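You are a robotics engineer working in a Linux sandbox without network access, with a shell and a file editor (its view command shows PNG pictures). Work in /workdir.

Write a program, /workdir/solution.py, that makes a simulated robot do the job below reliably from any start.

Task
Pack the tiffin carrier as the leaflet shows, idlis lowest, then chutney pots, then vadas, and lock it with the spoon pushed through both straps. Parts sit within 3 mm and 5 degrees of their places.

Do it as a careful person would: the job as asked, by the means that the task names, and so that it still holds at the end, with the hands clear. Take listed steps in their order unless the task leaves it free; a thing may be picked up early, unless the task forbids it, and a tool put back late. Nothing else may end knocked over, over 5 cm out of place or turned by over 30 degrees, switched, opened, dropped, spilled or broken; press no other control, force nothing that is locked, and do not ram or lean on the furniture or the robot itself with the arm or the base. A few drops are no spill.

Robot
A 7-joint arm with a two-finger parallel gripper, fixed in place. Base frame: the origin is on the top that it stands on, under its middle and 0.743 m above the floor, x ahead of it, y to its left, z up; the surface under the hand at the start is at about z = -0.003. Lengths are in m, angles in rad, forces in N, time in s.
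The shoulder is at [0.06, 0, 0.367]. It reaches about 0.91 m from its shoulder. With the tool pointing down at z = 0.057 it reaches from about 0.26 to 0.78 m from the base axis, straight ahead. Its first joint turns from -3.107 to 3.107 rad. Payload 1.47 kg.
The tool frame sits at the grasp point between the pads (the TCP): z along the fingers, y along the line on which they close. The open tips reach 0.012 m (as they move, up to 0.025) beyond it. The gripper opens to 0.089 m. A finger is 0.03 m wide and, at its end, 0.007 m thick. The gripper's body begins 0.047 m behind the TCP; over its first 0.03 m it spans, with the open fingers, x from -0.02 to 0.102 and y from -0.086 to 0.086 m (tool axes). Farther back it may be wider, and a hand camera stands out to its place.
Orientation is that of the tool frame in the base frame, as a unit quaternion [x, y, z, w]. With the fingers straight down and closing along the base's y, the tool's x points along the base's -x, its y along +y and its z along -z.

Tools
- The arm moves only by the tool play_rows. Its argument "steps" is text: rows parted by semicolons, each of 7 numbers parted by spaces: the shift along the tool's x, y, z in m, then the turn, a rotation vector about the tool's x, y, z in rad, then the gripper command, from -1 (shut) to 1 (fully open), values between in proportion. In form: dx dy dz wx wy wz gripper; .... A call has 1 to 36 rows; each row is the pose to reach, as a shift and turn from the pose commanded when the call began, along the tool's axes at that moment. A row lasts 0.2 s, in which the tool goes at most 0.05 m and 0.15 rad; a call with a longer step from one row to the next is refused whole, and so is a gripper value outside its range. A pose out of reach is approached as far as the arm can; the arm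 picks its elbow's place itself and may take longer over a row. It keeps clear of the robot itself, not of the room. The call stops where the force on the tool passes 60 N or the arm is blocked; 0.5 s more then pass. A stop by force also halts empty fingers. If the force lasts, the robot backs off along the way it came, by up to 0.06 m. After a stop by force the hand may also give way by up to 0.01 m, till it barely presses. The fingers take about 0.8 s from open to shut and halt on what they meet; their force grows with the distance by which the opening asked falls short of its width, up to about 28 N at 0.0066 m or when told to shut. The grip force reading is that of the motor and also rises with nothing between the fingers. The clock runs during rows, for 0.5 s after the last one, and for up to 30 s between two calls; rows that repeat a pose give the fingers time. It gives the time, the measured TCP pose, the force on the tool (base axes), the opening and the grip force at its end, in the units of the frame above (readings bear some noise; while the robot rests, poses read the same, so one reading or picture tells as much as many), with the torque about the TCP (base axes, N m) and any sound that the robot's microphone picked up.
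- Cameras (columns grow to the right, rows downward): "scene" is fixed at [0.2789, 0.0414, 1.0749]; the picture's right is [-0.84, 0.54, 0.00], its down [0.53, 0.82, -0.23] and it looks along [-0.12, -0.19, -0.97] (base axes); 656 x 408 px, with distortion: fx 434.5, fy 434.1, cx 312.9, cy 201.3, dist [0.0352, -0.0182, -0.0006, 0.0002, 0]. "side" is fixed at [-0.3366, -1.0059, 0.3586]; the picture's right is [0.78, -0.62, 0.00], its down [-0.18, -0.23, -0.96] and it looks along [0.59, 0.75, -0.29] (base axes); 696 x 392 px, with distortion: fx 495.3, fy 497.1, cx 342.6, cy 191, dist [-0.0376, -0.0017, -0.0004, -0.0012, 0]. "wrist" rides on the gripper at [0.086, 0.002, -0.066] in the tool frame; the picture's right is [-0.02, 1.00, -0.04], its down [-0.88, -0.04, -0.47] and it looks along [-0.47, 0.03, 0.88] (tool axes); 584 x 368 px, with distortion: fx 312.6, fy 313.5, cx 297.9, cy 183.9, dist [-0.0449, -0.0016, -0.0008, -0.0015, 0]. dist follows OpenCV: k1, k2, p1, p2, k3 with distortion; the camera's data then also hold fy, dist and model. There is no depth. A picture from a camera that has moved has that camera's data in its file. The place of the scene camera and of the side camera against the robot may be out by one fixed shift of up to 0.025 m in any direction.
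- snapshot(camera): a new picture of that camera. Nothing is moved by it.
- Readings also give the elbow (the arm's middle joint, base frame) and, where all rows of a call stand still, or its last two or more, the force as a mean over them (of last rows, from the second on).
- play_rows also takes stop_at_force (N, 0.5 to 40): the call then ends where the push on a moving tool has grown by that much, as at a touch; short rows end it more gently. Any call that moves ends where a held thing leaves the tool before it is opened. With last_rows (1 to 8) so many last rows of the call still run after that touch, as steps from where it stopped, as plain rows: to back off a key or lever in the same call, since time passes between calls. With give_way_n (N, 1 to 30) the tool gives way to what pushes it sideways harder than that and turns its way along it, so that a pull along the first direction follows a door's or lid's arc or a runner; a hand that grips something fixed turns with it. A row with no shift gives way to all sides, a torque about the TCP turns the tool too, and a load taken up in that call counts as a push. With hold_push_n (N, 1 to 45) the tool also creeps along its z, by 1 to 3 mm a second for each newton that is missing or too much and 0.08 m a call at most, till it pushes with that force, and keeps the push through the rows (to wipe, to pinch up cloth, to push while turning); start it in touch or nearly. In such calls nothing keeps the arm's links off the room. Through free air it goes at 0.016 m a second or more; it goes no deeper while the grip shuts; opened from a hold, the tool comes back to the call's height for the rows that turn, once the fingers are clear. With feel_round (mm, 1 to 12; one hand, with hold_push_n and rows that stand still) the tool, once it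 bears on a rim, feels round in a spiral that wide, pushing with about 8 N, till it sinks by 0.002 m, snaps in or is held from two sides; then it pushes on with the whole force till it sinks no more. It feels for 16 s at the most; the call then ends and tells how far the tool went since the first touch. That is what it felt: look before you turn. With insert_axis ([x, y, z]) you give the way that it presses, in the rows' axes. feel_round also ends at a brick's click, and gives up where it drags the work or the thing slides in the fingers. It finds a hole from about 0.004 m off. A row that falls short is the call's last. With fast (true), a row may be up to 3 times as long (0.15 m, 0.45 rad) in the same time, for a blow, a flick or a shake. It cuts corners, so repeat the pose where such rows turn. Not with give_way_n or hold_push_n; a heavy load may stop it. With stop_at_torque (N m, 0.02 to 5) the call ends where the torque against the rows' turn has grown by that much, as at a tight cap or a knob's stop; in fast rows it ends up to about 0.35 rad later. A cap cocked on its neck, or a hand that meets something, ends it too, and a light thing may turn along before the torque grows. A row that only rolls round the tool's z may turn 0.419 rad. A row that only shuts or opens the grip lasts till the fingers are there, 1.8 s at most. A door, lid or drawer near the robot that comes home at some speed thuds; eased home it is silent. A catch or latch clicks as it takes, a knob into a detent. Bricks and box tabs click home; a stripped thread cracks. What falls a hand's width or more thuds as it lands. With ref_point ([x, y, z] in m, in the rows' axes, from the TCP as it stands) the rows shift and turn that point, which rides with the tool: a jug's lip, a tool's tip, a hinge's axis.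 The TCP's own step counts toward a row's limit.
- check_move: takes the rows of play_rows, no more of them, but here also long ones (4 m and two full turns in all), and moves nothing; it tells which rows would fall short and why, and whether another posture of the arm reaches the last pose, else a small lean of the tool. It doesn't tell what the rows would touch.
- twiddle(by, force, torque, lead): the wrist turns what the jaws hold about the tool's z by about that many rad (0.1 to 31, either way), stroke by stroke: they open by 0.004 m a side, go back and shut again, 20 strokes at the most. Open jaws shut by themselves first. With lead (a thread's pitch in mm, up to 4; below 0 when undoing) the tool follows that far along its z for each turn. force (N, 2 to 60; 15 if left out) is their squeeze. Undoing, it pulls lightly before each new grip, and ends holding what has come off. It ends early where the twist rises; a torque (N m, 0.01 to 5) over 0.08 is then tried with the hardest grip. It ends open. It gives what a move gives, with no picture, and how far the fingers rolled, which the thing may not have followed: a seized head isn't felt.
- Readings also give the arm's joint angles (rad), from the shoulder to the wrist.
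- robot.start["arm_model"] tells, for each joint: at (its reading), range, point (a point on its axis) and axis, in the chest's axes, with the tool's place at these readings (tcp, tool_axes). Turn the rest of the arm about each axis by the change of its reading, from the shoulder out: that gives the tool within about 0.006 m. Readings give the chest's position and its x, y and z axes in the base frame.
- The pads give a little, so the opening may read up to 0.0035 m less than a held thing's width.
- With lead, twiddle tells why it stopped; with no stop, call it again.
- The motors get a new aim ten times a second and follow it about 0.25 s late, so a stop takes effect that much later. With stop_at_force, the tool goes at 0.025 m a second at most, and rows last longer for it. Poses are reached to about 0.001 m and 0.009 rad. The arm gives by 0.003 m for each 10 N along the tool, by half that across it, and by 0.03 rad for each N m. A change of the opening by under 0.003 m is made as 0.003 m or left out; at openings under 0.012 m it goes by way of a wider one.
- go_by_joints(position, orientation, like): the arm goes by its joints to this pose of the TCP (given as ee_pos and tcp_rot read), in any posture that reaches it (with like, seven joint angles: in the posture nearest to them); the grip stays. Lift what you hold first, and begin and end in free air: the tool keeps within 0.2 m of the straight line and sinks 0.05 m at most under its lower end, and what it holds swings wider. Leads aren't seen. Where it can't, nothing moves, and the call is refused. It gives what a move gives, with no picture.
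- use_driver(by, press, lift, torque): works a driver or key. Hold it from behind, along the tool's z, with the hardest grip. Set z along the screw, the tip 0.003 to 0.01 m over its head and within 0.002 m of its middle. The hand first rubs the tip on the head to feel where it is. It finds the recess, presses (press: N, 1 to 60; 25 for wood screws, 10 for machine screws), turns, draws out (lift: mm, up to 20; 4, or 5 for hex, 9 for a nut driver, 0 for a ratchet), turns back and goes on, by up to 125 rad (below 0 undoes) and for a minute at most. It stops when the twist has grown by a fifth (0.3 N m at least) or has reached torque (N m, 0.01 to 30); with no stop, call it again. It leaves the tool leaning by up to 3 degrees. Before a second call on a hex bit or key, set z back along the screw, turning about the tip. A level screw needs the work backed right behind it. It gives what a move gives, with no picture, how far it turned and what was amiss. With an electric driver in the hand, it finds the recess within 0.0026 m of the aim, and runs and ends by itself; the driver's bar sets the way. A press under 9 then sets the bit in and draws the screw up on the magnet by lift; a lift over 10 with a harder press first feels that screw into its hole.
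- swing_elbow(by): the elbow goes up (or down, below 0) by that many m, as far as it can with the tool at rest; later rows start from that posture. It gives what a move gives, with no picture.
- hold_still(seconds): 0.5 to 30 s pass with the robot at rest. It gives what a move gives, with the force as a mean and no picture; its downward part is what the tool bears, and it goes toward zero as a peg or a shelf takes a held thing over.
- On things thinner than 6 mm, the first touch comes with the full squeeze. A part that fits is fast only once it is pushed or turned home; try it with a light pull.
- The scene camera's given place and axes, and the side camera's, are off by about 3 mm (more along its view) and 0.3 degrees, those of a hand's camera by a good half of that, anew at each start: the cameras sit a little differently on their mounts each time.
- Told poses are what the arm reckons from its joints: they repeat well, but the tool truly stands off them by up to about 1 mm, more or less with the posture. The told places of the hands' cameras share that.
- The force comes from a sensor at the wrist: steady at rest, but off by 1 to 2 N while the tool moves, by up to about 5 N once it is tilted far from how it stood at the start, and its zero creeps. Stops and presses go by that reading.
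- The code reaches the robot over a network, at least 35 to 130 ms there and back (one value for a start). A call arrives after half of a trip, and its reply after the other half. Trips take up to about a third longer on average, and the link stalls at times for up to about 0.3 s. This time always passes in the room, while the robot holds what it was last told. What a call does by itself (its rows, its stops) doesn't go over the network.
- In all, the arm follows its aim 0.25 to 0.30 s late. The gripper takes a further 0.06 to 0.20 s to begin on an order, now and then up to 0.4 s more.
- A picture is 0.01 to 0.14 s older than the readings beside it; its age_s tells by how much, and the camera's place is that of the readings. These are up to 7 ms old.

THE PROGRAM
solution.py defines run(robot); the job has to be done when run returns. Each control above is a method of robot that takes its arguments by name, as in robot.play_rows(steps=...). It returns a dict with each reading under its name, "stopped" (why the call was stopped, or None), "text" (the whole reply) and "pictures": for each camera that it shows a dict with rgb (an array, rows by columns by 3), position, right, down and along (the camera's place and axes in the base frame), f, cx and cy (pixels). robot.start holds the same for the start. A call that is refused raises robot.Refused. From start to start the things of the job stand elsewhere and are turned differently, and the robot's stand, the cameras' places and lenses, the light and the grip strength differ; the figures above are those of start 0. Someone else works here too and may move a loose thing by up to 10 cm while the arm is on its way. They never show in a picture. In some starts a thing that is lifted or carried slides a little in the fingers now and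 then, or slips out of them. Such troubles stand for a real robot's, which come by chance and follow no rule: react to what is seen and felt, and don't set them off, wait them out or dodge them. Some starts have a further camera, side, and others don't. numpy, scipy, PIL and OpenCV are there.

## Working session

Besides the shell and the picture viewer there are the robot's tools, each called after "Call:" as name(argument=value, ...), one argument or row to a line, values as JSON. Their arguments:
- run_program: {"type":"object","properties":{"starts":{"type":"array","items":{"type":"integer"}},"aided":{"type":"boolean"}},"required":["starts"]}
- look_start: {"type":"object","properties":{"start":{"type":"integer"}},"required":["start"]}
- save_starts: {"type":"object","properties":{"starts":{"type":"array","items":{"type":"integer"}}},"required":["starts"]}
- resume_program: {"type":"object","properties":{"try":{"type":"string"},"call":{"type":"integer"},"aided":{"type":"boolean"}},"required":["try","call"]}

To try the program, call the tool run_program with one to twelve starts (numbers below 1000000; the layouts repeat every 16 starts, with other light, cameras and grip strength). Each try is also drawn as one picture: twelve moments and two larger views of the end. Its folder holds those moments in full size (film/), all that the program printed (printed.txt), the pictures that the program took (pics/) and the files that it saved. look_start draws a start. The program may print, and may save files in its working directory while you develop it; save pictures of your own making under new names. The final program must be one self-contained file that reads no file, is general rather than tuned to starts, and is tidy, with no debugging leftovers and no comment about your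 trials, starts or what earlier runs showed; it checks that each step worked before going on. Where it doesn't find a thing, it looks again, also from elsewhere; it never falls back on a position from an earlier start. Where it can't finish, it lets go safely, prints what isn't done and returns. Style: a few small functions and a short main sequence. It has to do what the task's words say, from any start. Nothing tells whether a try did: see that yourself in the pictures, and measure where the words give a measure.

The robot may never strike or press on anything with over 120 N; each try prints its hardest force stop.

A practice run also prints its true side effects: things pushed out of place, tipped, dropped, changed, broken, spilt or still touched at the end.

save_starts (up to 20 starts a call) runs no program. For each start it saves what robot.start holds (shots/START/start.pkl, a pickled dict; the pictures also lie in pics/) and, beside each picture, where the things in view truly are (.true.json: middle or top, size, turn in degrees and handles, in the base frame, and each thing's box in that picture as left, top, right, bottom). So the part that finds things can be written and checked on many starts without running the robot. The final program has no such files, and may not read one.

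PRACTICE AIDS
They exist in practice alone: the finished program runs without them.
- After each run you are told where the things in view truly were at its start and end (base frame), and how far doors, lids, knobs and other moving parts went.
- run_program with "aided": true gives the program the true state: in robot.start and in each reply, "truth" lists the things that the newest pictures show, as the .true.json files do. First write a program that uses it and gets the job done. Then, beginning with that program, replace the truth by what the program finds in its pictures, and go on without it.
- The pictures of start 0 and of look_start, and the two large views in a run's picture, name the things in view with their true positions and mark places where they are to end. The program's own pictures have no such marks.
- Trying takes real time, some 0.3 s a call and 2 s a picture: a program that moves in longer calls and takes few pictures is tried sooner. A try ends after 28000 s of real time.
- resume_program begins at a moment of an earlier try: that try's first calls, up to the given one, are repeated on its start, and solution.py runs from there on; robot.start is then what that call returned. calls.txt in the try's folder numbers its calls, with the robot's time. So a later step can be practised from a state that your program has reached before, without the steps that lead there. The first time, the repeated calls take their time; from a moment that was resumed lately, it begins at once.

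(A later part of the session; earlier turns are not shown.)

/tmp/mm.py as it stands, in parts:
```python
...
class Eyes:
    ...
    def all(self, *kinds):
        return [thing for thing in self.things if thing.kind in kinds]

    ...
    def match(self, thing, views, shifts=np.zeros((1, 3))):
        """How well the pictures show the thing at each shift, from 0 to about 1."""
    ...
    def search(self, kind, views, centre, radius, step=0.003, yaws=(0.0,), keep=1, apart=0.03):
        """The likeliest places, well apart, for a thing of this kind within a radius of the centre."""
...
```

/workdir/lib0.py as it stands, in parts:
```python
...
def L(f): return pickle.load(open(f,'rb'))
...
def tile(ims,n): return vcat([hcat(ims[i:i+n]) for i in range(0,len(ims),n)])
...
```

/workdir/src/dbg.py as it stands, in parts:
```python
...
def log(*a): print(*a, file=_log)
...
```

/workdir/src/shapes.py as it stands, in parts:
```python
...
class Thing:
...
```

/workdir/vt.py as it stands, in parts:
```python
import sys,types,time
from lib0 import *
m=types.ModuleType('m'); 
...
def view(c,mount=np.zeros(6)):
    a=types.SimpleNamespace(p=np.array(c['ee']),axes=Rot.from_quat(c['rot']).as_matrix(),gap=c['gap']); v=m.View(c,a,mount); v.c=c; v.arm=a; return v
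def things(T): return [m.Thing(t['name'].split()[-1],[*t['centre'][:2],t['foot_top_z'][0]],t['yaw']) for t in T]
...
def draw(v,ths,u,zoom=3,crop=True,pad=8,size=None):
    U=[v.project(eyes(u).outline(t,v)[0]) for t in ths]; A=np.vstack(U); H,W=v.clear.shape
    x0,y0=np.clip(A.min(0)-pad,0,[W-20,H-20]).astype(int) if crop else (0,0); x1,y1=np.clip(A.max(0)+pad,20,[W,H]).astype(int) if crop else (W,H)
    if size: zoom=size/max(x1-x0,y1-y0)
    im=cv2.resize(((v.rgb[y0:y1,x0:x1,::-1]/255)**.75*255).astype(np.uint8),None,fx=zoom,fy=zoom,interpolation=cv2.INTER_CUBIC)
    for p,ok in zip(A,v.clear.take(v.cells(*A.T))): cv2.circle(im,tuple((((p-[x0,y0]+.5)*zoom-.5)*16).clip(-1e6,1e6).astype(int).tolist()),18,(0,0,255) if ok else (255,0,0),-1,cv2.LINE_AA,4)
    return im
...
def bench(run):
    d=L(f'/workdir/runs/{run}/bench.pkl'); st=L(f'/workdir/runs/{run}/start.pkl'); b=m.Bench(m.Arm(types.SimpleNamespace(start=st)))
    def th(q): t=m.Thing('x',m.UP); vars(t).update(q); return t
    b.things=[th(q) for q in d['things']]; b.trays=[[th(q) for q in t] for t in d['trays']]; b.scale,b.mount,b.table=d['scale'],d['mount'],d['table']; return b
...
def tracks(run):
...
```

Call:
run_program(
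  starts=[0,1,2,3,4,7,9,13],
  aided=true,
)

```text
start 0: the program ran to its end; ended at 994 s after 732 calls; force stops 0; side effects: none; picture: runs/019_start0/film.png
truly, at the start (base frame, m): tiffin frame middle [0.207, -0.243, 0.09], turned 92.0 degrees; tiffin tin middle [0.211, -0.036, 0.025], turned 81.0 degrees; tiffin tin middle [0.359, -0.068, 0.025], turned 123.0 degrees; tiffin tin middle [0.236, 0.112, 0.025], turned 77.0 degrees; tiffin lid middle [0.391, 0.086, 0.016], turned -177.0 degrees; idli middle [0.349, -0.362, 0.007], turned 166.0 degrees; idli middle [0.176, -0.411, 0.012], turned -160.0 degrees; idli middle [0.126, -0.527, 0.012], turned -76.0 degrees; idli middle [0.274, -0.607, 0.012], turned -150.0 degrees; chutney pot middle [0.299, -0.531, 0.017], turned -64.0 degrees; chutney pot middle [0.236, -0.675, 0.017], turned -174.0 degrees; chutney pot middle [0.17, -0.63, 0.017], turned -138.0 degrees; vada middle [0.242, -0.453, 0.012], turned 174.0 degrees; vada middle [0.215, -0.548, 0.012], turned 16.0 degrees; vada middle [0.104, -0.608, 0.012], turned 32.0 degrees; tiffin handle middle [0.084, -0.494, 0.027], turned 67.0 degrees
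truly, at the end (base frame, m): tiffin frame middle [0.207, -0.222, 0.09], turned 92.0 degrees; tiffin tin middle [0.207, -0.222, 0.111], turned 123.0 degrees; tiffin tin middle [0.207, -0.222, 0.025], turned 74.0 degrees; tiffin tin middle [0.208, -0.222, 0.068], turned -31.0 degrees; tiffin lid middle [0.208, -0.223, 0.144], turned 115.0 degrees; idli middle [0.233, -0.246, 0.018], turned 157.0 degrees; idli middle [0.233, -0.195, 0.018], turned -3.0 degrees; idli middle [0.178, -0.201, 0.018], turned -58.0 degrees; idli middle [0.184, -0.248, 0.018], turned 133.0 degrees; chutney pot middle [0.222, -0.193, 0.066], turned 79.0 degrees; chutney pot middle [0.225, -0.251, 0.066], turned -172.0 degrees; chutney pot middle [0.174, -0.223, 0.066], turned -58.0 degrees; vada middle [0.175, -0.224, 0.104], turned -115.0 degrees; vada middle [0.224, -0.193, 0.104], turned 152.0 degrees; vada middle [0.225, -0.251, 0.104], turned 53.0 degrees; tiffin handle middle [0.207, -0.223, 0.186], turned 92.0 degrees

start 1: the program ran to its end; ended at 1063 s after 785 calls; force stops 0; side effects: none; picture: runs/019_start1/film.png
truly, at the start (base frame, m): tiffin frame middle [0.334, -0.259, 0.076], turned -5.0 degrees; tiffin tin middle [0.37, -0.448, 0.019], turned -136.0 degrees; tiffin tin middle [0.203, -0.617, 0.019], turned -42.0 degrees; tiffin tin middle [0.339, -0.594, 0.019], turned -38.0 degrees; tiffin lid middle [0.2, -0.474, 0.011], turned 67.0 degrees; idli middle [0.29, 0.081, 0.006], turned -177.0 degrees; idli middle [0.275, -0.051, 0.006], turned 174.0 degrees; idli middle [0.423, -0.034, 0.006], turned -45.0 degrees; idli middle [0.414, -0.11, 0.006], turned 72.0 degrees; chutney pot middle [0.328, -0.095, 0.011], turned 73.0 degrees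; chutney pot middle [0.359, -0.019, 0.011], turned -125.0 degrees; chutney pot middle [0.4, 0.02, 0.011], turned -38.0 degrees; vada middle [0.358, 0.085, 0.006], turned 170.0 degrees; vada middle [0.291, 0.02, 0.006], turned 2.0 degrees; vada middle [0.434, 0.086, 0.006], turned 26.0 degrees; tiffin handle middle [0.053, -0.477, 0.016], turned 75.0 degrees
truly, at the end (base frame, m): tiffin frame middle [0.334, -0.259, 0.076], turned -6.0 degrees; tiffin tin middle [0.335, -0.257, 0.056], turned -120.0 degrees; tiffin tin middle [0.335, -0.258, 0.094], turned -8.0 degrees; tiffin tin middle [0.335, -0.257, 0.019], turned -13.0 degrees; tiffin lid middle [0.335, -0.26, 0.123], turned 91.0 degrees; idli middle [0.312, -0.277, 0.012], turned 84.0 degrees; idli middle [0.356, -0.281, 0.012], turned -131.0 degrees; idli middle [0.359, -0.236, 0.012], turned 5.0 degrees; idli middle [0.315, -0.232, 0.012], turned -108.0 degrees; chutney pot middle [0.309, -0.271, 0.054], turned -67.0 degrees; chutney pot middle [0.358, -0.274, 0.054], turned -144.0 degrees; chutney pot middle [0.339, -0.227, 0.054], turned -139.0 degrees; vada middle [0.308, -0.272, 0.087], turned -29.0 degrees; vada middle [0.359, -0.275, 0.087], turned 41.0 degrees; vada middle [0.34, -0.227, 0.087], turned 74.0 degrees; tiffin handle middle [0.335, -0.258, 0.159], turned 174.0 degrees
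Starting over with the spoon: out of reach
Starting over with the spoon: out of reach
Starting over with the spoon: out of reach
Starting over with the spoon: out of reach
Starting over with the spoon: out of reach
Traceback (most recent call last):
  File "solution.py", line 1121, in run
    try: _run(SPY)
         ~~~~^^^^^
  File "solution.py", line 1089, in run
    packer.pack(kind, place)
    ~~~~~~~~~~~^^^^^^^^^^^^^
  File "solution.py", line 1080, in pack
    raise Trouble(f"the {kind} does not get into place")
<run_path>.Trouble: the spoon does not get into place

start 2: the program ran to its end; ended at 1250 s after 919 calls; force stops 0; side effects: none; picture: runs/019_start2/film.png
truly, at the start (base frame, m): tiffin frame middle [0.315, -0.267, 0.092], turned 104.0 degrees; tiffin tin middle [0.229, 0.056, 0.028], turned -62.0 degrees; tiffin tin middle [0.408, -0.076, 0.028], turned -132.0 degrees; tiffin tin middle [0.376, 0.063, 0.028], turned -75.0 degrees; tiffin lid middle [0.242, -0.087, 0.018], turned 130.0 degrees; idli middle [0.466, -0.363, 0.015], turned -125.0 degrees; idli middle [0.522, -0.436, 0.015], turned -130.0 degrees; idli middle [0.531, -0.502, 0.015], turned -10.0 degrees; idli middle [0.583, -0.536, 0.015], turned -160.0 degrees; chutney pot middle [0.469, -0.498, 0.02], turned -10.0 degrees; chutney pot middle [0.367, -0.514, 0.02], turned 51.0 degrees; chutney pot middle [0.425, -0.424, 0.02], turned 104.0 degrees; vada middle [0.336, -0.444, 0.015], turned 136.0 degrees; vada middle [0.408, -0.594, 0.015], turned -164.0 degrees; vada middle [0.499, -0.555, 0.015], turned 173.0 degrees; tiffin handle middle [0.257, -0.654, 0.026], turned -93.0 degrees
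truly, at the end (base frame, m): tiffin frame middle [0.315, -0.267, 0.092], turned 104.0 degrees; tiffin tin middle [0.316, -0.267, 0.113], turned -178.0 degrees; tiffin tin middle [0.315, -0.266, 0.028], turned -170.0 degrees; tiffin tin middle [0.315, -0.267, 0.071], turned -132.0 degrees; tiffin lid middle [0.316, -0.268, 0.148], turned 114.0 degrees; idli middle [0.332, -0.235, 0.021], turned 20.0 degrees; idli middle [0.345, -0.286, 0.021], turned -165.0 degrees; idli middle [0.281, -0.247, 0.021], turned -53.0 degrees; idli middle [0.301, -0.299, 0.021], turned 56.0 degrees; chutney pot middle [0.325, -0.236, 0.069], turned 129.0 degrees; chutney pot middle [0.282, -0.275, 0.069], turned 125.0 degrees; chutney pot middle [0.337, -0.291, 0.069], turned 93.0 degrees; vada middle [0.324, -0.235, 0.106], turned -85.0 degrees; vada middle [0.339, -0.291, 0.106], turned -156.0 degrees; vada middle [0.284, -0.275, 0.106], turned -123.0 degrees; tiffin handle middle [0.255, -0.654, 0.026], turned -93.0 degrees
Starting over with the tin: stopped in row 15: the arm was blocked (arm near the robot's body); the commanded pose is now the measured one
Starting over with the handle: the frame is not to be found
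Starting over with the handle: the frame is not to be found
Starting over with the handle: the frame is not to be found
Starting over with the handle: the frame is not to be found
Starting over with the handle: the frame is not to be found
Traceback (most recent call last):
  File "solution.py", line 1121, in run
    try: _run(SPY)
         ~~~~^^^^^
  File "solution.py", line 1089, in run
    packer.pack(kind, place)
    ~~~~~~~~~~~^^^^^^^^^^^^^
  File "solution.py", line 1080, in pack
    raise Trouble(f"the {kind} does not get into place")
<run_path>.Trouble: the handle does not get into place

start 3: the program ran to its end; ended at 1237 s after 896 calls; force stops 0; side effects: tiffin spoon is still touched; tiffin leaflet is still touched; picture: runs/019_start3/film.png
truly, at the start (base frame, m): tiffin frame middle [0.252, 0.01, 0.089], turned -177.0 degrees; tiffin tin middle [0.202, 0.277, 0.023], turned -176.0 degrees; tiffin tin middle [0.343, 0.218, 0.023], turned -96.0 degrees; tiffin tin middle [0.399, 0.353, 0.023], turned 114.0 degrees; tiffin lid middle [0.259, 0.411, 0.014], turned 38.0 degrees; idli middle [0.413, -0.008, 0.005], turned 9.0 degrees; idli middle [0.234, -0.149, 0.01], turned 138.0 degrees; idli middle [0.363, -0.292, 0.01], turned 51.0 degrees; idli middle [0.215, -0.262, 0.01], turned -126.0 degrees; chutney pot middle [0.313, -0.175, 0.015], turned 50.0 degrees; chutney pot middle [0.359, -0.356, 0.015], turned 65.0 degrees; chutney pot middle [0.208, -0.326, 0.015], turned 43.0 degrees; vada middle [0.373, -0.197, 0.01], turned 177.0 degrees; vada middle [0.284, -0.266, 0.01], turned 169.0 degrees; vada middle [0.275, -0.329, 0.01], turned 3.0 degrees; tiffin handle middle [0.0, -0.292, 0.021], turned -104.0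 degrees
truly, at the end (base frame, m): tiffin frame middle [0.249, 0.011, 0.089], turned -177.0 degrees; tiffin tin middle [0.249, 0.011, 0.067], turned 98.0 degrees; tiffin tin middle [0.25, 0.011, 0.11], turned -163.0 degrees; tiffin tin middle [0.248, 0.011, 0.024], turned 98.0 degrees; tiffin lid middle [0.251, 0.01, 0.144], turned -48.0 degrees; idli middle [0.275, -0.014, 0.016], turned 23.0 degrees; idli middle [0.222, 0.033, 0.016], turned 146.0 degrees; idli middle [0.227, -0.023, 0.016], turned 150.0 degrees; idli middle [0.273, 0.039, 0.016], turned -37.0 degrees; chutney pot middle [0.219, 0.026, 0.065], turned 54.0 degrees; chutney pot middle [0.277, 0.03, 0.065], turned 133.0 degrees; chutney pot middle [0.251, -0.022, 0.065], turned -174.0 degrees; vada middle [0.253, -0.024, 0.103], turned 124.0 degrees; vada middle [0.279, 0.03, 0.103], turned -112.0 degrees; vada middle [0.22, 0.025, 0.103], turned 26.0 degrees; tiffin handle middle [0.249, 0.01, 0.185], turned 3.0 degrees
Starting over with the tin: the tin does not seat
Starting over with the pot: out of reach
Starting over with the lid: the lid does not seat
Starting over with the lid: the lid does not seat
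Traceback (most recent call last):
  File "solution.py", line 1121, in run
    try: _run(SPY)
         ~~~~^^^^^
  File "solution.py", line 1089, in run
    packer.pack(kind, place)
    ~~~~~~~~~~~^^^^^^^^^^^^^
  File "solution.py", line 1072, in pack
    (self.thread if kind == "spoon" else self.put)(thing, place, plan)
    ~~~~~~~~~~~~~~~~~~~~~~~~~~~~~~~~~~~~~~~~~~~~~~^^^^^^^^^^^^^^^^^^^^
  File "solution.py", line 1022, in thread
    raise RuntimeError('blocked')
RuntimeError: blocked

start 4: the program ran to its end; ended at 1088 s after 767 calls; force stops 0; side effects: none; picture: runs/019_start4/film.png
truly, at the start (base frame, m): tiffin frame middle [0.365, -0.23, 0.079], turned 37.0 degrees; tiffin tin middle [0.359, 0.023, 0.019], turned 73.0 degrees; tiffin tin middle [0.222, 0.004, 0.019], turned 7.0 degrees; tiffin tin middle [0.341, 0.155, 0.019], turned -83.0 degrees; tiffin lid middle [0.204, 0.136, 0.01], turned 125.0 degrees; idli middle [0.463, -0.586, 0.006], turned -28.0 degrees; idli middle [0.379, -0.392, 0.006], turned -90.0 degrees; idli middle [0.477, -0.504, 0.006], turned -144.0 degrees; idli middle [0.329, -0.471, 0.006], turned 117.0 degrees; chutney pot middle [0.39, -0.563, 0.011], turned 156.0 degrees; chutney pot middle [0.466, -0.43, 0.011], turned -61.0 degrees; chutney pot middle [0.399, -0.472, 0.011], turned -91.0 degrees; vada middle [0.431, -0.373, 0.006], turned -12.0 degrees; vada middle [0.329, -0.588, 0.006], turned -151.0 degrees; vada middle [0.321, -0.412, 0.006], turned -30.0 degrees; tiffin handle middle [0.272, -0.5, 0.02], turned -83.0 degrees
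truly, at the end (base frame, m): tiffin frame middle [0.364, -0.23, 0.079], turned 37.0 degrees; tiffin tin middle [0.364, -0.23, 0.058], turned 60.0 degrees; tiffin tin middle [0.365, -0.23, 0.098], turned 66.0 degrees; tiffin tin middle [0.365, -0.229, 0.019], turned -115.0 degrees; tiffin lid middle [0.366, -0.231, 0.129], turned 43.0 degrees; idli middle [0.399, -0.237, 0.012], turned 71.0 degrees; idli middle [0.331, -0.227, 0.012], turned 14.0 degrees; idli middle [0.373, -0.198, 0.012], turned -68.0 degrees; idli middle [0.359, -0.26, 0.012], turned 79.0 degrees; chutney pot middle [0.353, -0.258, 0.056], turned 97.0 degrees; chutney pot middle [0.346, -0.205, 0.056], turned -70.0 degrees; chutney pot middle [0.395, -0.226, 0.056], turned -20.0 degrees; vada middle [0.346, -0.204, 0.091], turned -12.0 degrees; vada middle [0.354, -0.259, 0.091], turned 155.0 degrees; vada middle [0.395, -0.227, 0.091], turned 52.0 degrees; tiffin handle middle [0.364, -0.23, 0.167], turned 36.0 degrees
Starting over with the vada: the vada is not where it was
Starting over with the spoon: the frame is not to be found

start 7: the program ran to its end; ended at 1004 s after 738 calls; force stops 0; side effects: none; picture: runs/019_start7/film.png
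truly, at the start (base frame, m): tiffin frame middle [0.495, -0.213, 0.08], turned -164.0 degrees; tiffin tin middle [0.825, -0.075, 0.022], turned -11.0 degrees; tiffin tin middle [0.693, -0.097, 0.022], turned -73.0 degrees; tiffin tin middle [0.847, -0.224, 0.022], turned -32.0 degrees; tiffin lid middle [0.695, -0.23, 0.013], turned -137.0 degrees; idli middle [0.415, -0.355, 0.005], turned 1.0 degrees; idli middle [0.218, -0.244, 0.009], turned -106.0 degrees; idli middle [0.189, -0.375, 0.009], turned -142.0 degrees; idli middle [0.302, -0.22, 0.009], turned 1.0 degrees; chutney pot middle [0.27, -0.357, 0.014], turned -86.0 degrees; chutney pot middle [0.278, -0.287, 0.014], turned -123.0 degrees; chutney pot middle [0.2, -0.296, 0.014], turned 93.0 degrees; vada middle [0.114, -0.372, 0.009], turned -114.0 degrees; vada middle [0.129, -0.231, 0.009], turned -100.0 degrees; vada middle [0.134, -0.291, 0.009], turned 11.0 degrees; tiffin handle middle [0.205, -0.177, 0.023], turned 3.0 degrees
truly, at the end (base frame, m): tiffin frame middle [0.495, -0.212, 0.08], turned -165.0 degrees; tiffin tin middle [0.495, -0.212, 0.06], turned -84.0 degrees; tiffin tin middle [0.495, -0.213, 0.021], turned -87.0 degrees; tiffin tin middle [0.495, -0.211, 0.099], turned -41.0 degrees; tiffin lid middle [0.496, -0.212, 0.129], turned -141.0 degrees; idli middle [0.479, -0.241, 0.015], turned -89.0 degrees; idli middle [0.507, -0.183, 0.015], turned 4.0 degrees; idli middle [0.523, -0.23, 0.015], turned -82.0 degrees; idli middle [0.466, -0.196, 0.015], turned -38.0 degrees; chutney pot middle [0.474, -0.233, 0.058], turned -166.0 degrees; chutney pot middle [0.523, -0.22, 0.058], turned -73.0 degrees; chutney pot middle [0.486, -0.182, 0.058], turned 84.0 degrees; vada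 middle [0.482, -0.183, 0.092], turned 151.0 degrees; vada middle [0.523, -0.219, 0.092], turned -20.0 degrees; vada middle [0.474, -0.233, 0.092], turned -53.0 degrees; tiffin handle middle [0.496, -0.212, 0.166], turned 15.0 degrees
Starting over with the tin: the tin does not go in

start 9: the program ran to its end; ended at 1229 s after 888 calls; force stops 0; side effects: none; picture: runs/019_start9/film.png
truly, at the start (base frame, m): tiffin frame middle [0.343, -0.365, 0.081], turned 130.0 degrees; tiffin tin middle [0.253, -0.614, 0.025], turned -70.0 degrees; tiffin tin middle [0.422, -0.743, 0.025], turned 160.0 degrees; tiffin tin middle [0.418, -0.602, 0.025], turned 132.0 degrees; tiffin lid middle [0.292, -0.758, 0.017], turned 60.0 degrees; idli middle [0.313, -0.068, 0.013], turned -102.0 degrees; idli middle [0.358, 0.014, 0.013], turned 68.0 degrees; idli middle [0.43, -0.114, 0.013], turned -106.0 degrees; idli middle [0.432, -0.179, 0.013], turned 152.0 degrees; chutney pot middle [0.444, -0.061, 0.017], turned -46.0 degrees; chutney pot middle [0.456, 0.009, 0.017], turned 38.0 degrees; chutney pot middle [0.29, -0.169, 0.017], turned -154.0 degrees; vada middle [0.346, -0.162, 0.013], turned 69.0 degrees; vada middle [0.368, -0.073, 0.013], turned -106.0 degrees; vada middle [0.294, 0.006, 0.013], turned -153.0 degrees; tiffin handle middle [0.13, -0.638, 0.022], turned 91.0 degrees
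truly, at the end (base frame, m): tiffin frame middle [0.343, -0.365, 0.081], turned 130.0 degrees; tiffin tin middle [0.344, -0.365, 0.025], turned -50.0 degrees; tiffin tin middle [0.342, -0.365, 0.099], turned -138.0 degrees; tiffin tin middle [0.343, -0.365, 0.062], turned 141.0 degrees; tiffin lid middle [0.292, -0.758, 0.017], turned 60.0 degrees; idli middle [0.373, -0.368, 0.018], turned -140.0 degrees; idli middle [0.312, -0.361, 0.018], turned -151.0 degrees; idli middle [0.34, -0.396, 0.018], turned 136.0 degrees; idli middle [0.345, -0.337, 0.018], turned -48.0 degrees; chutney pot middle [0.317, -0.356, 0.06], turned 130.0 degrees; chutney pot middle [0.348, -0.393, 0.06], turned -31.0 degrees; chutney pot middle [0.366, -0.347, 0.06], turned 101.0 degrees; vada middle [0.349, -0.393, 0.092], turned 64.0 degrees; vada middle [0.316, -0.356, 0.092], turned 70.0 degrees; vada middle [0.364, -0.347, 0.092], turned -113.0 degrees; tiffin handle middle [0.13, -0.638, 0.022], turned 91.0 degrees
Starting over with the idli: the idli is not where it was
Starting over with the lid: the frame is not to be found
Starting over with the lid: the frame is not to be found
Starting over with the lid: the frame is not to be found
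Starting over with the lid: the frame is not to be found
Starting over with the lid: the frame is not to be found
Traceback (most recent call last):
  File "solution.py", line 1121, in run
    try: _run(SPY)
         ~~~~^^^^^
  File "solution.py", line 1089, in run
    packer.pack(kind, place)
    ~~~~~~~~~~~^^^^^^^^^^^^^
  File "solution.py", line 1080, in pack
    raise Trouble(f"the {kind} does not get into place")
<run_path>.Trouble: the lid does not get into place

start 13: the program ran to its end; ended at 1537 s after 1084 calls; force stops 0; side effects: tiffin idli1 broken; picture: runs/019_start13/film.png
truly, at the start (base frame, m): tiffin frame middle [0.408, -0.023, 0.077], turned 95.0 degrees; tiffin tin middle [0.214, -0.097, 0.018], turned -103.0 degrees; tiffin tin middle [0.328, -0.202, 0.018], turned -151.0 degrees; tiffin tin middle [0.228, -0.293, 0.018], turned 148.0 degrees; tiffin lid middle [0.123, -0.206, 0.009], turned 87.0 degrees; idli middle [0.72, 0.09, 0.005], turned -12.0 degrees; idli middle [0.632, 0.035, 0.005], turned -160.0 degrees; idli middle [0.673, 0.214, 0.005], turned -74.0 degrees; idli middle [0.721, 0.241, 0.005], turned -110.0 degrees; chutney pot middle [0.608, 0.181, 0.01], turned -178.0 degrees; chutney pot middle [0.566, 0.138, 0.01], turned -69.0 degrees; chutney pot middle [0.797, 0.128, 0.01], turned 50.0 degrees; vada middle [0.507, -0.166, 0.001], turned -171.0 degrees; vada middle [0.663, 0.136, 0.005], turned -48.0 degrees; vada middle [0.734, 0.165, 0.005], turned 179.0 degrees; tiffin handle middle [0.735, 0.037, 0.019], turned -151.0 degrees
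truly, at the end (base frame, m): tiffin frame middle [0.407, -0.022, 0.077], turned 95.0 degrees; tiffin tin middle [0.407, -0.023, 0.096], turned -68.0 degrees; tiffin tin middle [0.407, -0.022, 0.057], turned -156.0 degrees; tiffin tin middle [0.408, -0.022, 0.018], turned 162.0 degrees; tiffin lid middle [0.408, -0.022, 0.128], turned 151.0 degrees; idli middle [0.435, -0.043, 0.011], turned -67.0 degrees; idli middle [0.431, 0.002, 0.011], turned -104.0 degrees; idli middle [0.378, -0.006, 0.011], turned -27.0 degrees; idli middle [0.392, -0.049, 0.011], turned 60.0 degrees; chutney pot middle [0.419, 0.003, 0.055], turned -129.0 degrees; chutney pot middle [0.424, -0.048, 0.055], turned -145.0 degrees; chutney pot middle [0.377, -0.025, 0.055], turned 46.0 degrees; vada middle [0.422, 0.006, 0.089], turned -82.0 degrees; vada middle [0.378, -0.026, 0.089], turned -57.0 degrees; vada middle [0.425, -0.049, 0.089], turned 92.0 degrees; tiffin handle middle [0.407, -0.022, 0.166], turned -86.0 degrees
Starting over with the idli: the idli is not between the fingers
Starting over with the tin: out of reach
Starting over with the tin: out of reach
Starting over with the handle: the handle does not seat
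Starting over with the spoon: the frame is not to be found
Starting over with the spoon: the frame is not to be found
Starting over with the spoon: the spoon is not where it was put
Starting over with the spoon: something is in the way of the spoon
Starting over with the spoon: something is in the way of the spoon
Traceback (most recent call last):
  File "solution.py", line 1121, in run
    try: _run(SPY)
         ~~~~^^^^^
  File "solution.py", line 1089, in run
    packer.pack(kind, place)
    ~~~~~~~~~~~^^^^^^^^^^^^^
  File "solution.py", line 1080, in pack
    raise Trouble(f"the {kind} does not get into place")
<run_path>.Trouble: the spoon does not get into place
```

```bash
cd /workdir && cat > rs <<'E'
#!/usr/bin/env python3
import sys,glob,re
for d in sorted(glob.glob(f'/workdir/runs/{sys.argv[1]}*'),key=lambda s:int(s.split('start')[1])):
    out=[]
    for l in open(d+'/log.txt'):
        g=re.match(r'RESULT (\w+) seen \[.*?\] (\S+)(?: TRUE \[.*?\] (\S+))?',l)
        if g: out.append(g[1][0]+g[2]+('/'+g[3] if g[3] else ''))
        if l.startswith('TROUBLE'): out.append('!')
        if l.startswith('SLID'): out.append('~')
        if l.startswith('NUDGE'): out.append('>')
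    print(d.split('start')[1]+':',' '.join(out))
E
chmod +x rs; ./rs 019; for s in 0 3 4 7 13; do echo "== $s"; grep -E "^(feel|push)" runs/019_start$s/log.txt | tr -s ' ' | tr '\n' ';' | cut -c1-1100; echo; done
```

```text
0: t0.5/1.0 i0.2/1.3 i1.4/1.7 i5.1/4.5 i1.3/1.3 t0.9/1.0 p0.5/0.6 p1.1/0.7 p0.5/0.5 t1.1/0.2 v1.8/1.0 v1.5/1.6 v0.7/1.1 l0.6/1.5 h2.6/1.1 s7.2
1: t1.6/1.4 i7.6/2.2 i2.5/2.8 i2.1/3.1 i2.6/3.2 t1.3/1.5 p0.3/0.6 p0.6/1.8 p1.9/2.4 t0.7/1.0 v1.1/0.6 v0.7/1.8 ~ v3.4/5.2 l1.4/1.4 h0.5/1.4 ! ! ! ! !
2: t0.3/1.0 i1.3/1.2 i1.0/1.6 i1.9/1.1 i7.3/4.5 t0.2/0.5 p0.5/0.9 p1.6/1.1 p1.1/1.2 ! t1.5/1.4 v1.6/1.3 v1.2/0.5 v0.2/1.2 l0.7/2.4 ! ! ! ! !
3: t1.7/1.4 i0.5/1.3 i1.7/1.3 ~ i6.1/6.6 i1.8/2.0 ~ ! t1.0/0.5 p0.1/0.8 p0.4/1.2 ! p0.4/0.5 t1.1/0.7 v1.3/1.2 v0.5/0.3 v1.3/2.0 ! ! l1.0/2.2 h0.7/1.0
4: ~ t1.5/1.4 i2.8/2.7 i2.8/2.6 i4.3/3.5 i1.7/2.3 t0.3/1.1 p1.3/0.5 p0.5/0.7 p0.6/0.9 t0.8/0.0 v0.6/0.8 v0.6/0.8 ! v1.4/1.6 l0.9/1.5 h0.6/0.3 ! s1.9
7: t0.5/1.0 i0.7/1.3 i1.5/1.6 i4.0/4.6 i0.9/1.3 ~ t1.5/0.5 p0.4/1.2 p1.4/1.3 p1.0/1.6 ~ ! t0.9/1.3 v0.8/0.5 v1.3/1.1 ~ ~ v5.2/5.8 l0.1/0.3 h1.4/1.0 s3.2
9: t0.9/1.2 i1.3/1.4 i3.6/2.5 i0.7/0.6 ! i4.7/2.5 t1.1/0.7 p1.3/1.3 p0.9/0.4 p1.3/1.1 t1.0/1.3 v1.0/0.9 v1.2/1.1 v1.1/1.1 ! ! ! ! !
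13: t0.5/1.0 ! i2.7/2.5 ~ ~ i2.4/1.3 i5.6/6.5 i6.1/5.0 t0.6/0.0 p0.9/1.0 ~ p3.3/3.3 p1.0/1.4 ! ! t0.1/0.1 v2.3/1.0 v1.4/2.2 v1.4/1.0 l0.8/1.3 ! h3.2/2.0 ! ! ! ! !
== 0
feel 23.0 dM -0.020 dF 0.09;feel 21.9 dM 0.030 dF 0.02;feel 20.7 dM 0.000 dF 0.01;feel 20.7 dM 0.020 dF 0.02;feel 19.3 dM 0.000 dF 0.23;feel 18.3 dM -0.020 dF 0.13;feel 17.3 dM -0.010 dF 0.17;feel 16.1 dM 0.010 dF 0.03;feel 16.1 dM 0.041 dF 0.04;feel 14.8 dM 0.019 dF 0.41;feel 13.7 dM 0.050 dF 0.70;feel 12.7 dM 0.050 dF 0.92;feel 11.5 dM 0.060 dF 0.75;feel 10.8 dM 0.090 dF 0.57;feel 9.7 dM 0.110 dF 0.62;push 152 [ 0.16 0.05 -0.23] [ 0.05 -0. -0. ];push 147 [ 0.12 0.08 -0.17] [0.03 0.05 0.01];push 140 [ 0.21 0.11 -0.08] [ 0.01 -0. -0.01];push 90 [0.21 0.27 0.02] [-0.01 -0.02 -0.01];push 25 [-0.18 0.08 0.61] [-0.01 0.04 -0.01];push 20 [-0.16 0.34 0.66] [-0.02 0. 0.01];push 15 [-0.15 0.22 1. ] [-0.03 0.03 -0.01];push 8 [-0.06 0.05 1.16] [-0.01 0.04 -0. ];push 0 [0.29 0.3 0.84] [ 0. 0.05 -0. ];

== 3
feel 23.1 dM 0.019 dF 0.15;feel 22.1 dM -0.019 dF 0.14;feel 20.8 dM -0.018 dF 0.11;feel 20.8 dM -0.021 dF 0.11;feel 19.6 dM -0.041 dF 0.17;feel 18.5 dM 0.008 dF 0.41;feel 17.5 dM 0.148 dF 0.76;push 152 [0.43 0.04 1.24] [ 0.08 -0.3 -0.09];push 147 [ 0.62 -0.24 2.44] [ 0.08 -0.28 -0.03];push 140 [0.15 0.16 1.18] [ 0.05 -0.15 -0. ];push 90 [-0.14 0.28 -0.31] [-0.01 -0.03 -0. ];push 25 [-0.02 0.03 -0.11] [ 0.04 -0.04 -0. ];push 20 [0.06 0.03 0.14] [ 0.02 -0.01 -0. ];push 15 [-0.16 0.14 -0.15] [ 0.01 -0. 0.01];push 8 [1.25 0.24 2.01] [ 0.12 -0.03 -0. ];push 0 [ 2.42 -0.04 3.08] [ 0.11 -0.16 -0.02];

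== 4
feel 23.0 dM 0.014 dF 0.06;feel 21.7 dM 0.008 dF 0.07;feel 20.5 dM 0.004 dF 0.11;feel 20.5 dM 0.004 dF 0.12;feel 19.5 dM 0.030 dF 0.12;feel 18.3 dM 0.014 dF 0.05;feel 17.4 dM 0.094 dF 0.54;feel 16.5 dM 0.106 dF 0.67;push 152 [ 0.15 0.12 -0.12] [-0. 0.01 0.01];push 147 [ 0.1 0.17 -0.12] [-0. 0.03 0.01];push 140 [ 0.11 0.1 -0.11] [-0.01 0.01 -0. ];push 90 [ 0.04 0.08 -0.1 ] [-0.02 0.03 0.01];push 25 [ 0.13 0.16 -0.06] [-0.01 0.03 0.01];push 20 [ 0.05 0.21 -0.03] [-0.03 0.01 -0. ];push 15 [ 0.16 0.08 -0.07] [-0.01 0.02 -0. ];push 8 [ 0.02 0.1 -0.1 ] [-0.01 -0. 0.01];push 0 [ 0.1 0.12 -0.06] [0.01 0. 0. ];

== 7
feel 23.4 dM 0.007 dF -0.03;feel 22.2 dM 0.026 dF -0.11;feel 20.9 dM 0.041 dF -0.13;feel 20.0 dM 0.026 dF -0.04;feel 19.4 dM 0.184 dF 0.81;push 152 [0.07 0.06 0.11] [-0.01 0. -0.01];push 147 [0.19 0.06 0.01] [ 0.02 0.04 -0.02];push 140 [ 0.07 -0. -0.1 ] [ 0.01 0.01 -0. ];push 90 [ 0.27 0.09 -0.03] [-0. 0.06 -0.01];push 25 [ 0.58 -0.01 -1.99] [-0.04 -0.09 0.01];push 20 [ 0.8 0.17 -2.12] [-0.01 -0.1 0. ];push 15 [ 0.71 0.2 -2.4 ] [-0.02 -0.1 -0.02];push 8 [-0.35 0.85 -1.98] [-0.04 0.02 -0.07];push 0 [ 0.8 0.54 -2.47] [-0.03 -0.01 -0.04];

== 13
feel 22.4 dM 0.062 dF -0.01;feel 21.1 dM 0.039 dF 0.01;feel 21.1 dM 0.052 dF 0.00;feel 20.1 dM 0.049 dF 0.08;feel 18.8 dM 0.019 dF 0.04;feel 17.4 dM 0.040 dF 0.03;feel 16.2 dM 0.040 dF -0.03;feel 16.1 dM 0.039 dF -0.03;feel 14.7 dM 0.070 dF -0.01;feel 13.5 dM 0.150 dF 0.80;push 152 [ 0.01 -0. 0.12] [-0.01 0.05 0. ];push 147 [0.08 0.12 0.26] [0. 0.06 0. ];push 140 [0.04 0.07 0.18] [-0.01 0.09 0.02];push 90 [ 0.65 -0.1 0.24] [0.01 0.07 0.01];push 25 [ 0.5 -0.01 0.06] [0. 0.06 0.02];push 20 [ 0.12 -0.02 0.04] [-0.02 0.06 0.01];push 15 [ 0.34 -0. 0.02] [0.02 0.03 0.02];push 8 [ 0.11 -0.04 0.09] [0.03 0.04 0.02];push 0 [ 0.06 -0.07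 0.06] [-0.04 0.02 0.01];
```

View /workdir/runs/019_start0/film.png

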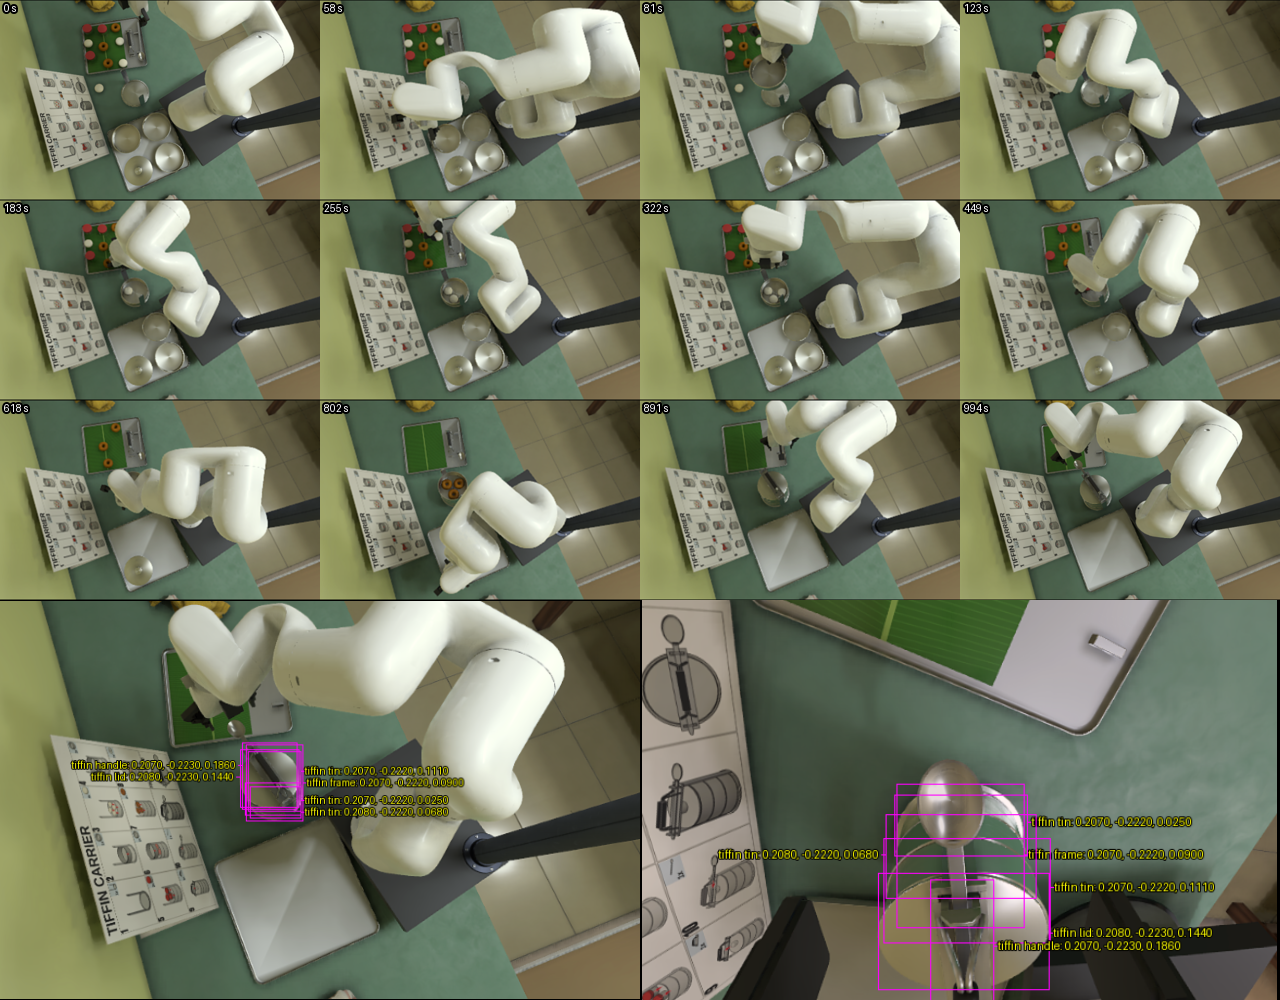

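```bash
cd /workdir && W=175 ./lg 019_start0 706 732 | sed -E 's/ q \[.*\]//' ; W=150 ./lg 019_start0 | grep -E "spoon" | head -12
```

```text
 #706 play 18 stop_at=3 t970 [ 213.9 -451.6 182.4] y90.2 l-0.2 r-0.0 F [0.2, 0.1, -0.7] M [-0.04, 0.01, -0.02] g35.7/27.4 
 #707 hold t971 [ 213.8 -451.8 182.3] y90.2 l-0.2 r-0.0 F [0.15, 0.02, -0.58] M [-0.05, 0.0, -0.03] g35.7/27.7 
push 90 [0.21 0.27 0.02] [-0.01 -0.02 -0.01]
 #708 play 24 stop_at=3 t976 [ 212.7 -382.5 182.2] y90.2 l-0.2 r0.1 F [-0.2, 0.1, 0.0] M [-0.01, 0.0, -0.01] g35.7/27.6 
 #709 hold t978 [ 212.8 -382.6 182.2] y90.2 l-0.3 r-0.0 F [-0.04, 0.4, 0.01] M [0.01, 0.0, -0.03] g35.7/27.4 
push 25 [-0.18 0.08 0.61] [-0.01 0.04 -0.01]
 #710 play 2 stop_at=3 t979 [ 212. -376.8 182.5] y90.2 l-0.2 r-0.0 F [-0.1, 0.2, 0.0] M [-0.02, -0.01, 0.0] g35.7/27.1 
 #711 hold t980 [ 211.9 -376.9 182.4] y90.2 l-0.3 r-0.0 F [0.22, 0.39, 0.06] M [-0.03, 0.01, -0.01] g35.7/27.5 
push 20 [-0.16 0.34 0.66] [-0.02 0. 0.01]
 #712 play 2 stop_at=3 t981 [ 210.7 -374.1 182. ] y90.2 l-0.4 r0.1 F [-0.2, 0.9, 0.8] M [-0.03, -0.01, -0.02] g35.7/27.6 stopped in row 2: the 
 #713 hold t982 [ 211.2 -374.6 182. ] y90.1 l-0.3 r0.2 F [0.1, 0.37, 0.4] M [0.0, 0.02, -0.03] g35.7/27.5 
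push 15 [-0.15 0.22 1. ] [-0.03 0.03 -0.01]
 #714 play 4 stop_at=3 t984 [ 210.9 -364.4 181.9] y90.1 l-0.4 r0.1 F [0.2, 0.5, 0.8] M [0.02, 0.01, -0.03] g35.7/27.5 stopped in row 4: the for
 #715 hold t985 [ 212. -364.9 182.1] y90.2 l-0.2 r0.1 F [-0.07, 0.28, 0.56] M [0.01, 0.0, -0.02] g35.7/27.6 
push 8 [-0.06 0.05 1.16] [-0.01 0.04 -0. ]
 #716 play 4 stop_at=3 t986 [ 211.2 -355.3 181.8] y90.2 l-0.2 r0.1 F [0.3, -1.1, 0.5] M [0.02, 0.0, -0.05] g35.7/27.1 
 #717 hold t987 [ 211.1 -355.5 181.8] y90.2 l-0.2 r0.1 F [0.19, -0.06, 0.24] M [0.02, -0.01, -0.02] g35.7/26.5 
push 0 [0.29 0.3 0.84] [ 0. 0.05 -0. ]
 #718 play 1 t988 [ 211.1 -355.6 181.8] y89.6 l-0.2 r0.1 F [0.14, 0.14, -0.12] M [-0.02, 0.04, -0.03] g48.1/0.1 
 #719 hold t989 [ 211.1 -355.6 181.8] y89.6 l-0.2 r0.1 F [0.18, 0.14, -0.16] M [-0.03, 0.02, -0.03] g48.1/0.0 
 #720 play 4 t991 [ 210.9 -355.4 211.3] y89.6 l-0.2 r0.1 F [0.0, 0.5, -0.5] M [-0.07, 0.0, -0.02] g48.1/0.1 
 #721 play 2 t992 [ 211.1 -355.6 250.2] y89.6 l-0.3 r0.0 F [0.1, 0.5, -0.2] M [-0.07, 0.0, -0.01] g48.1/0.0 
 #722 play 1 t993 [ 211. -355.7 250.1] y89.6 l-0.2 r0.1 F [-0.01, 0.33, -0.18] M [-0.06, -0.01, -0.01] g88.7/0.1 
 #723 hold t994 [ 211. -355.7 250.1] y89.6 l-0.2 r0.1 F [-0.02, 0.34, -0.18] M [-0.07, -0.01, -0.01] g88.7/0.1 
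 #724 snap s104
LOST frame[ 205.5 -243.4 -4.7] y-89.1 t0.0 s0.10 by [-2.6 -0.9 0. ] ERR [ -1.5 -21.4 -1.7] tilt0 dyaw-1.1
LOST lid[ 209.8 -244.2 128.6] y-68.9 t0.0 s0.02 by [ 0.6 -0.7 0. ] ERR [ 1.8 -21.2 -0.4] tilt0
track spoon[ 210.5 -360.4 154.2] y-89.1 t0.0 s0.30 by [ 0.3 -7.3 -0. ] no truth
RESULT spoon seen [-0. -7.2 -0. ] 7.2 
cpu 36.273477891
stock spoon[ 75.2 -389.2 0.5] y63.5 t0.0 s0.48 no truth
PLAN spoon[ 75.2 -389.2 0.5] y63.5 t0.0 s0.48 c22.7 [-0. 0. 0.0086 0. 0.0365] [180. 0.014 180. 0. ]
track spoon[ 75.3 -389.4 0.5] y63.7 t0.0 s0.60 by [ 0.2 -0.2 0. ] no truth
track spoon[ 75.4 -389.7 0.6] y63.6 t0.0 s0.46 by [ 0. -0.3 0. ] no truth
track spoon[ 74.7 -393.3 0.6] y64.3 t0.0 s0.34 by [-0.6 -3.6 0. ] no truth
track spoon[ 210.3 -350.2 238.7] y-87.1 t0.2 s0.34 by [ 0.6 -0.1 -0. ] no truth
track spoon[ 213.6 -510.3 180.2] y-88.9 t0.2 s0.35 by [-0.4 -0.6 0. ] no truth
track spoon[ 210.5 -360.4 154.2] y-89.1 t0.0 s0.30 by [ 0.3 -7.3 -0. ] no truth
RESULT spoon seen [-0. -7.2 -0. ] 7.2 
```

```bash
cd /workdir && cat > t11.py <<'E'
from vt import *
def state(run,call):
    f=max((int(re.search(r'state(\d+)',f)[1]),f) for f in glob.glob(f'/workdir/runs/{run}/state*.pkl') if int(re.search(r'state(\d+)',f)[1])<=call)[1]
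    d=L(f); b=bench(run)
    def th(q): t=m.Thing('x',m.UP); vars(t).update(q); return t
    b.things=[th(q) for q in d['things']]; b.packed=[b.things[i] for i in d['packed']]; b.mount,b.scale,b.table=d['mount'],d['scale'],d['table']; return b
def moment(run,k):
    c=L(f'/workdir/runs/{run}/s{k:03d}.pkl'); b=state(run,c['call']); v=view(c,b.mount); shown=[]
    for kk,t,_ in tracks(run):
        if kk==k:
            near=[o for o in b.all(t.kind) if np.linalg.norm(o.p-t.p)<.015]
            if near: near[0].p,near[0].axes=t.p,t.axes; t=near[0]
            else: b.things.append(t)
            shown.append(t)
    return b,v,shown
if __name__=='__main__':
    ims=[]; crop=os.environ.get('CROP')
    for a in sys.argv[1:]:
        run,ks=a.split(':')
        for k in map(int,ks.split(',')):
            b,v,shown=moment(run,k); shown=shown or b.things
            ims.append(draw(v,shown[-1:] if crop=='l' else shown[:1],b,size=400,pad=25) if crop else draw(v,shown,b,float(os.environ.get('Z',1)),False))
    cv2.imwrite('/tmp/a.png',tile(ims,int(os.environ.get('N',3))))
E
sed -i 's/^import sys,types,time/import sys,types,time,os/' vt.py
for s in 9 2 4 13; do grep -E "snap|LOST|TROUBLE" runs/019_start$s/log.txt | grep -B1 -E "LOST frame" -A1 | cut -c1-140 | tail -7 | head -4; done
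```

```text
   #791 snap s125
LOST frame[ 343.1 -365.4   -0.8] y130.4 t0.0 s0.00 by [0. 0. 0.] ERR [ 0.1 -0.4 -0.8] tilt0 dyaw0.4
LOST tin[ 342.5 -365.2   77.8] y60.9 t0.0 s0.00 by [0. 0. 0.] ERR [ 0.5 -0.2  0.8] tilt0
--
   #824 snap s130
LOST frame[ 314.3 -266.7   -1.3] y-76.5 t0.0 s0.09 by [0.2 0.2 0. ] ERR [-0.7  0.3 -1.3] tilt0 dyaw-0.5
LOST lid[ 315.6 -266.4  130.6] y-16.1 t0.0 s0.22 by [1.6 0.4 0.1] ERR [-0.4  1.6 -2.4] tilt0
--
   #371 snap s061
LOST frame[ 364.7 -230.3   -9. ] y-144.1 t0.0 s0.08 by [ 0.5 -0.7 -0.1] ERR [-0.3 -0.3 -1. ] tilt0 dyaw-1.1
   #380 snap s062
--
   #821 snap s124
LOST frame[407.6 -23.7 -11. ] y-85.9 t0.0 s0.15 by [-0.8 -0.9 -0. ] ERR [-0.4 -0.7 -3. ] tilt0 dyaw-0.9
LOST lid[411.8 -21.1 111.3] y64.8 t0.0 s0.03 by [1.8 2.7 0. ] ERR [ 3.8  0.9 -2.7] tilt1
--
```

```bash
cd /workdir && python3 t11.py 019_start9:125,126 019_start2:130,131,132 019_start13:124 019_start0:101,102,103
```

```text
(no output)
```

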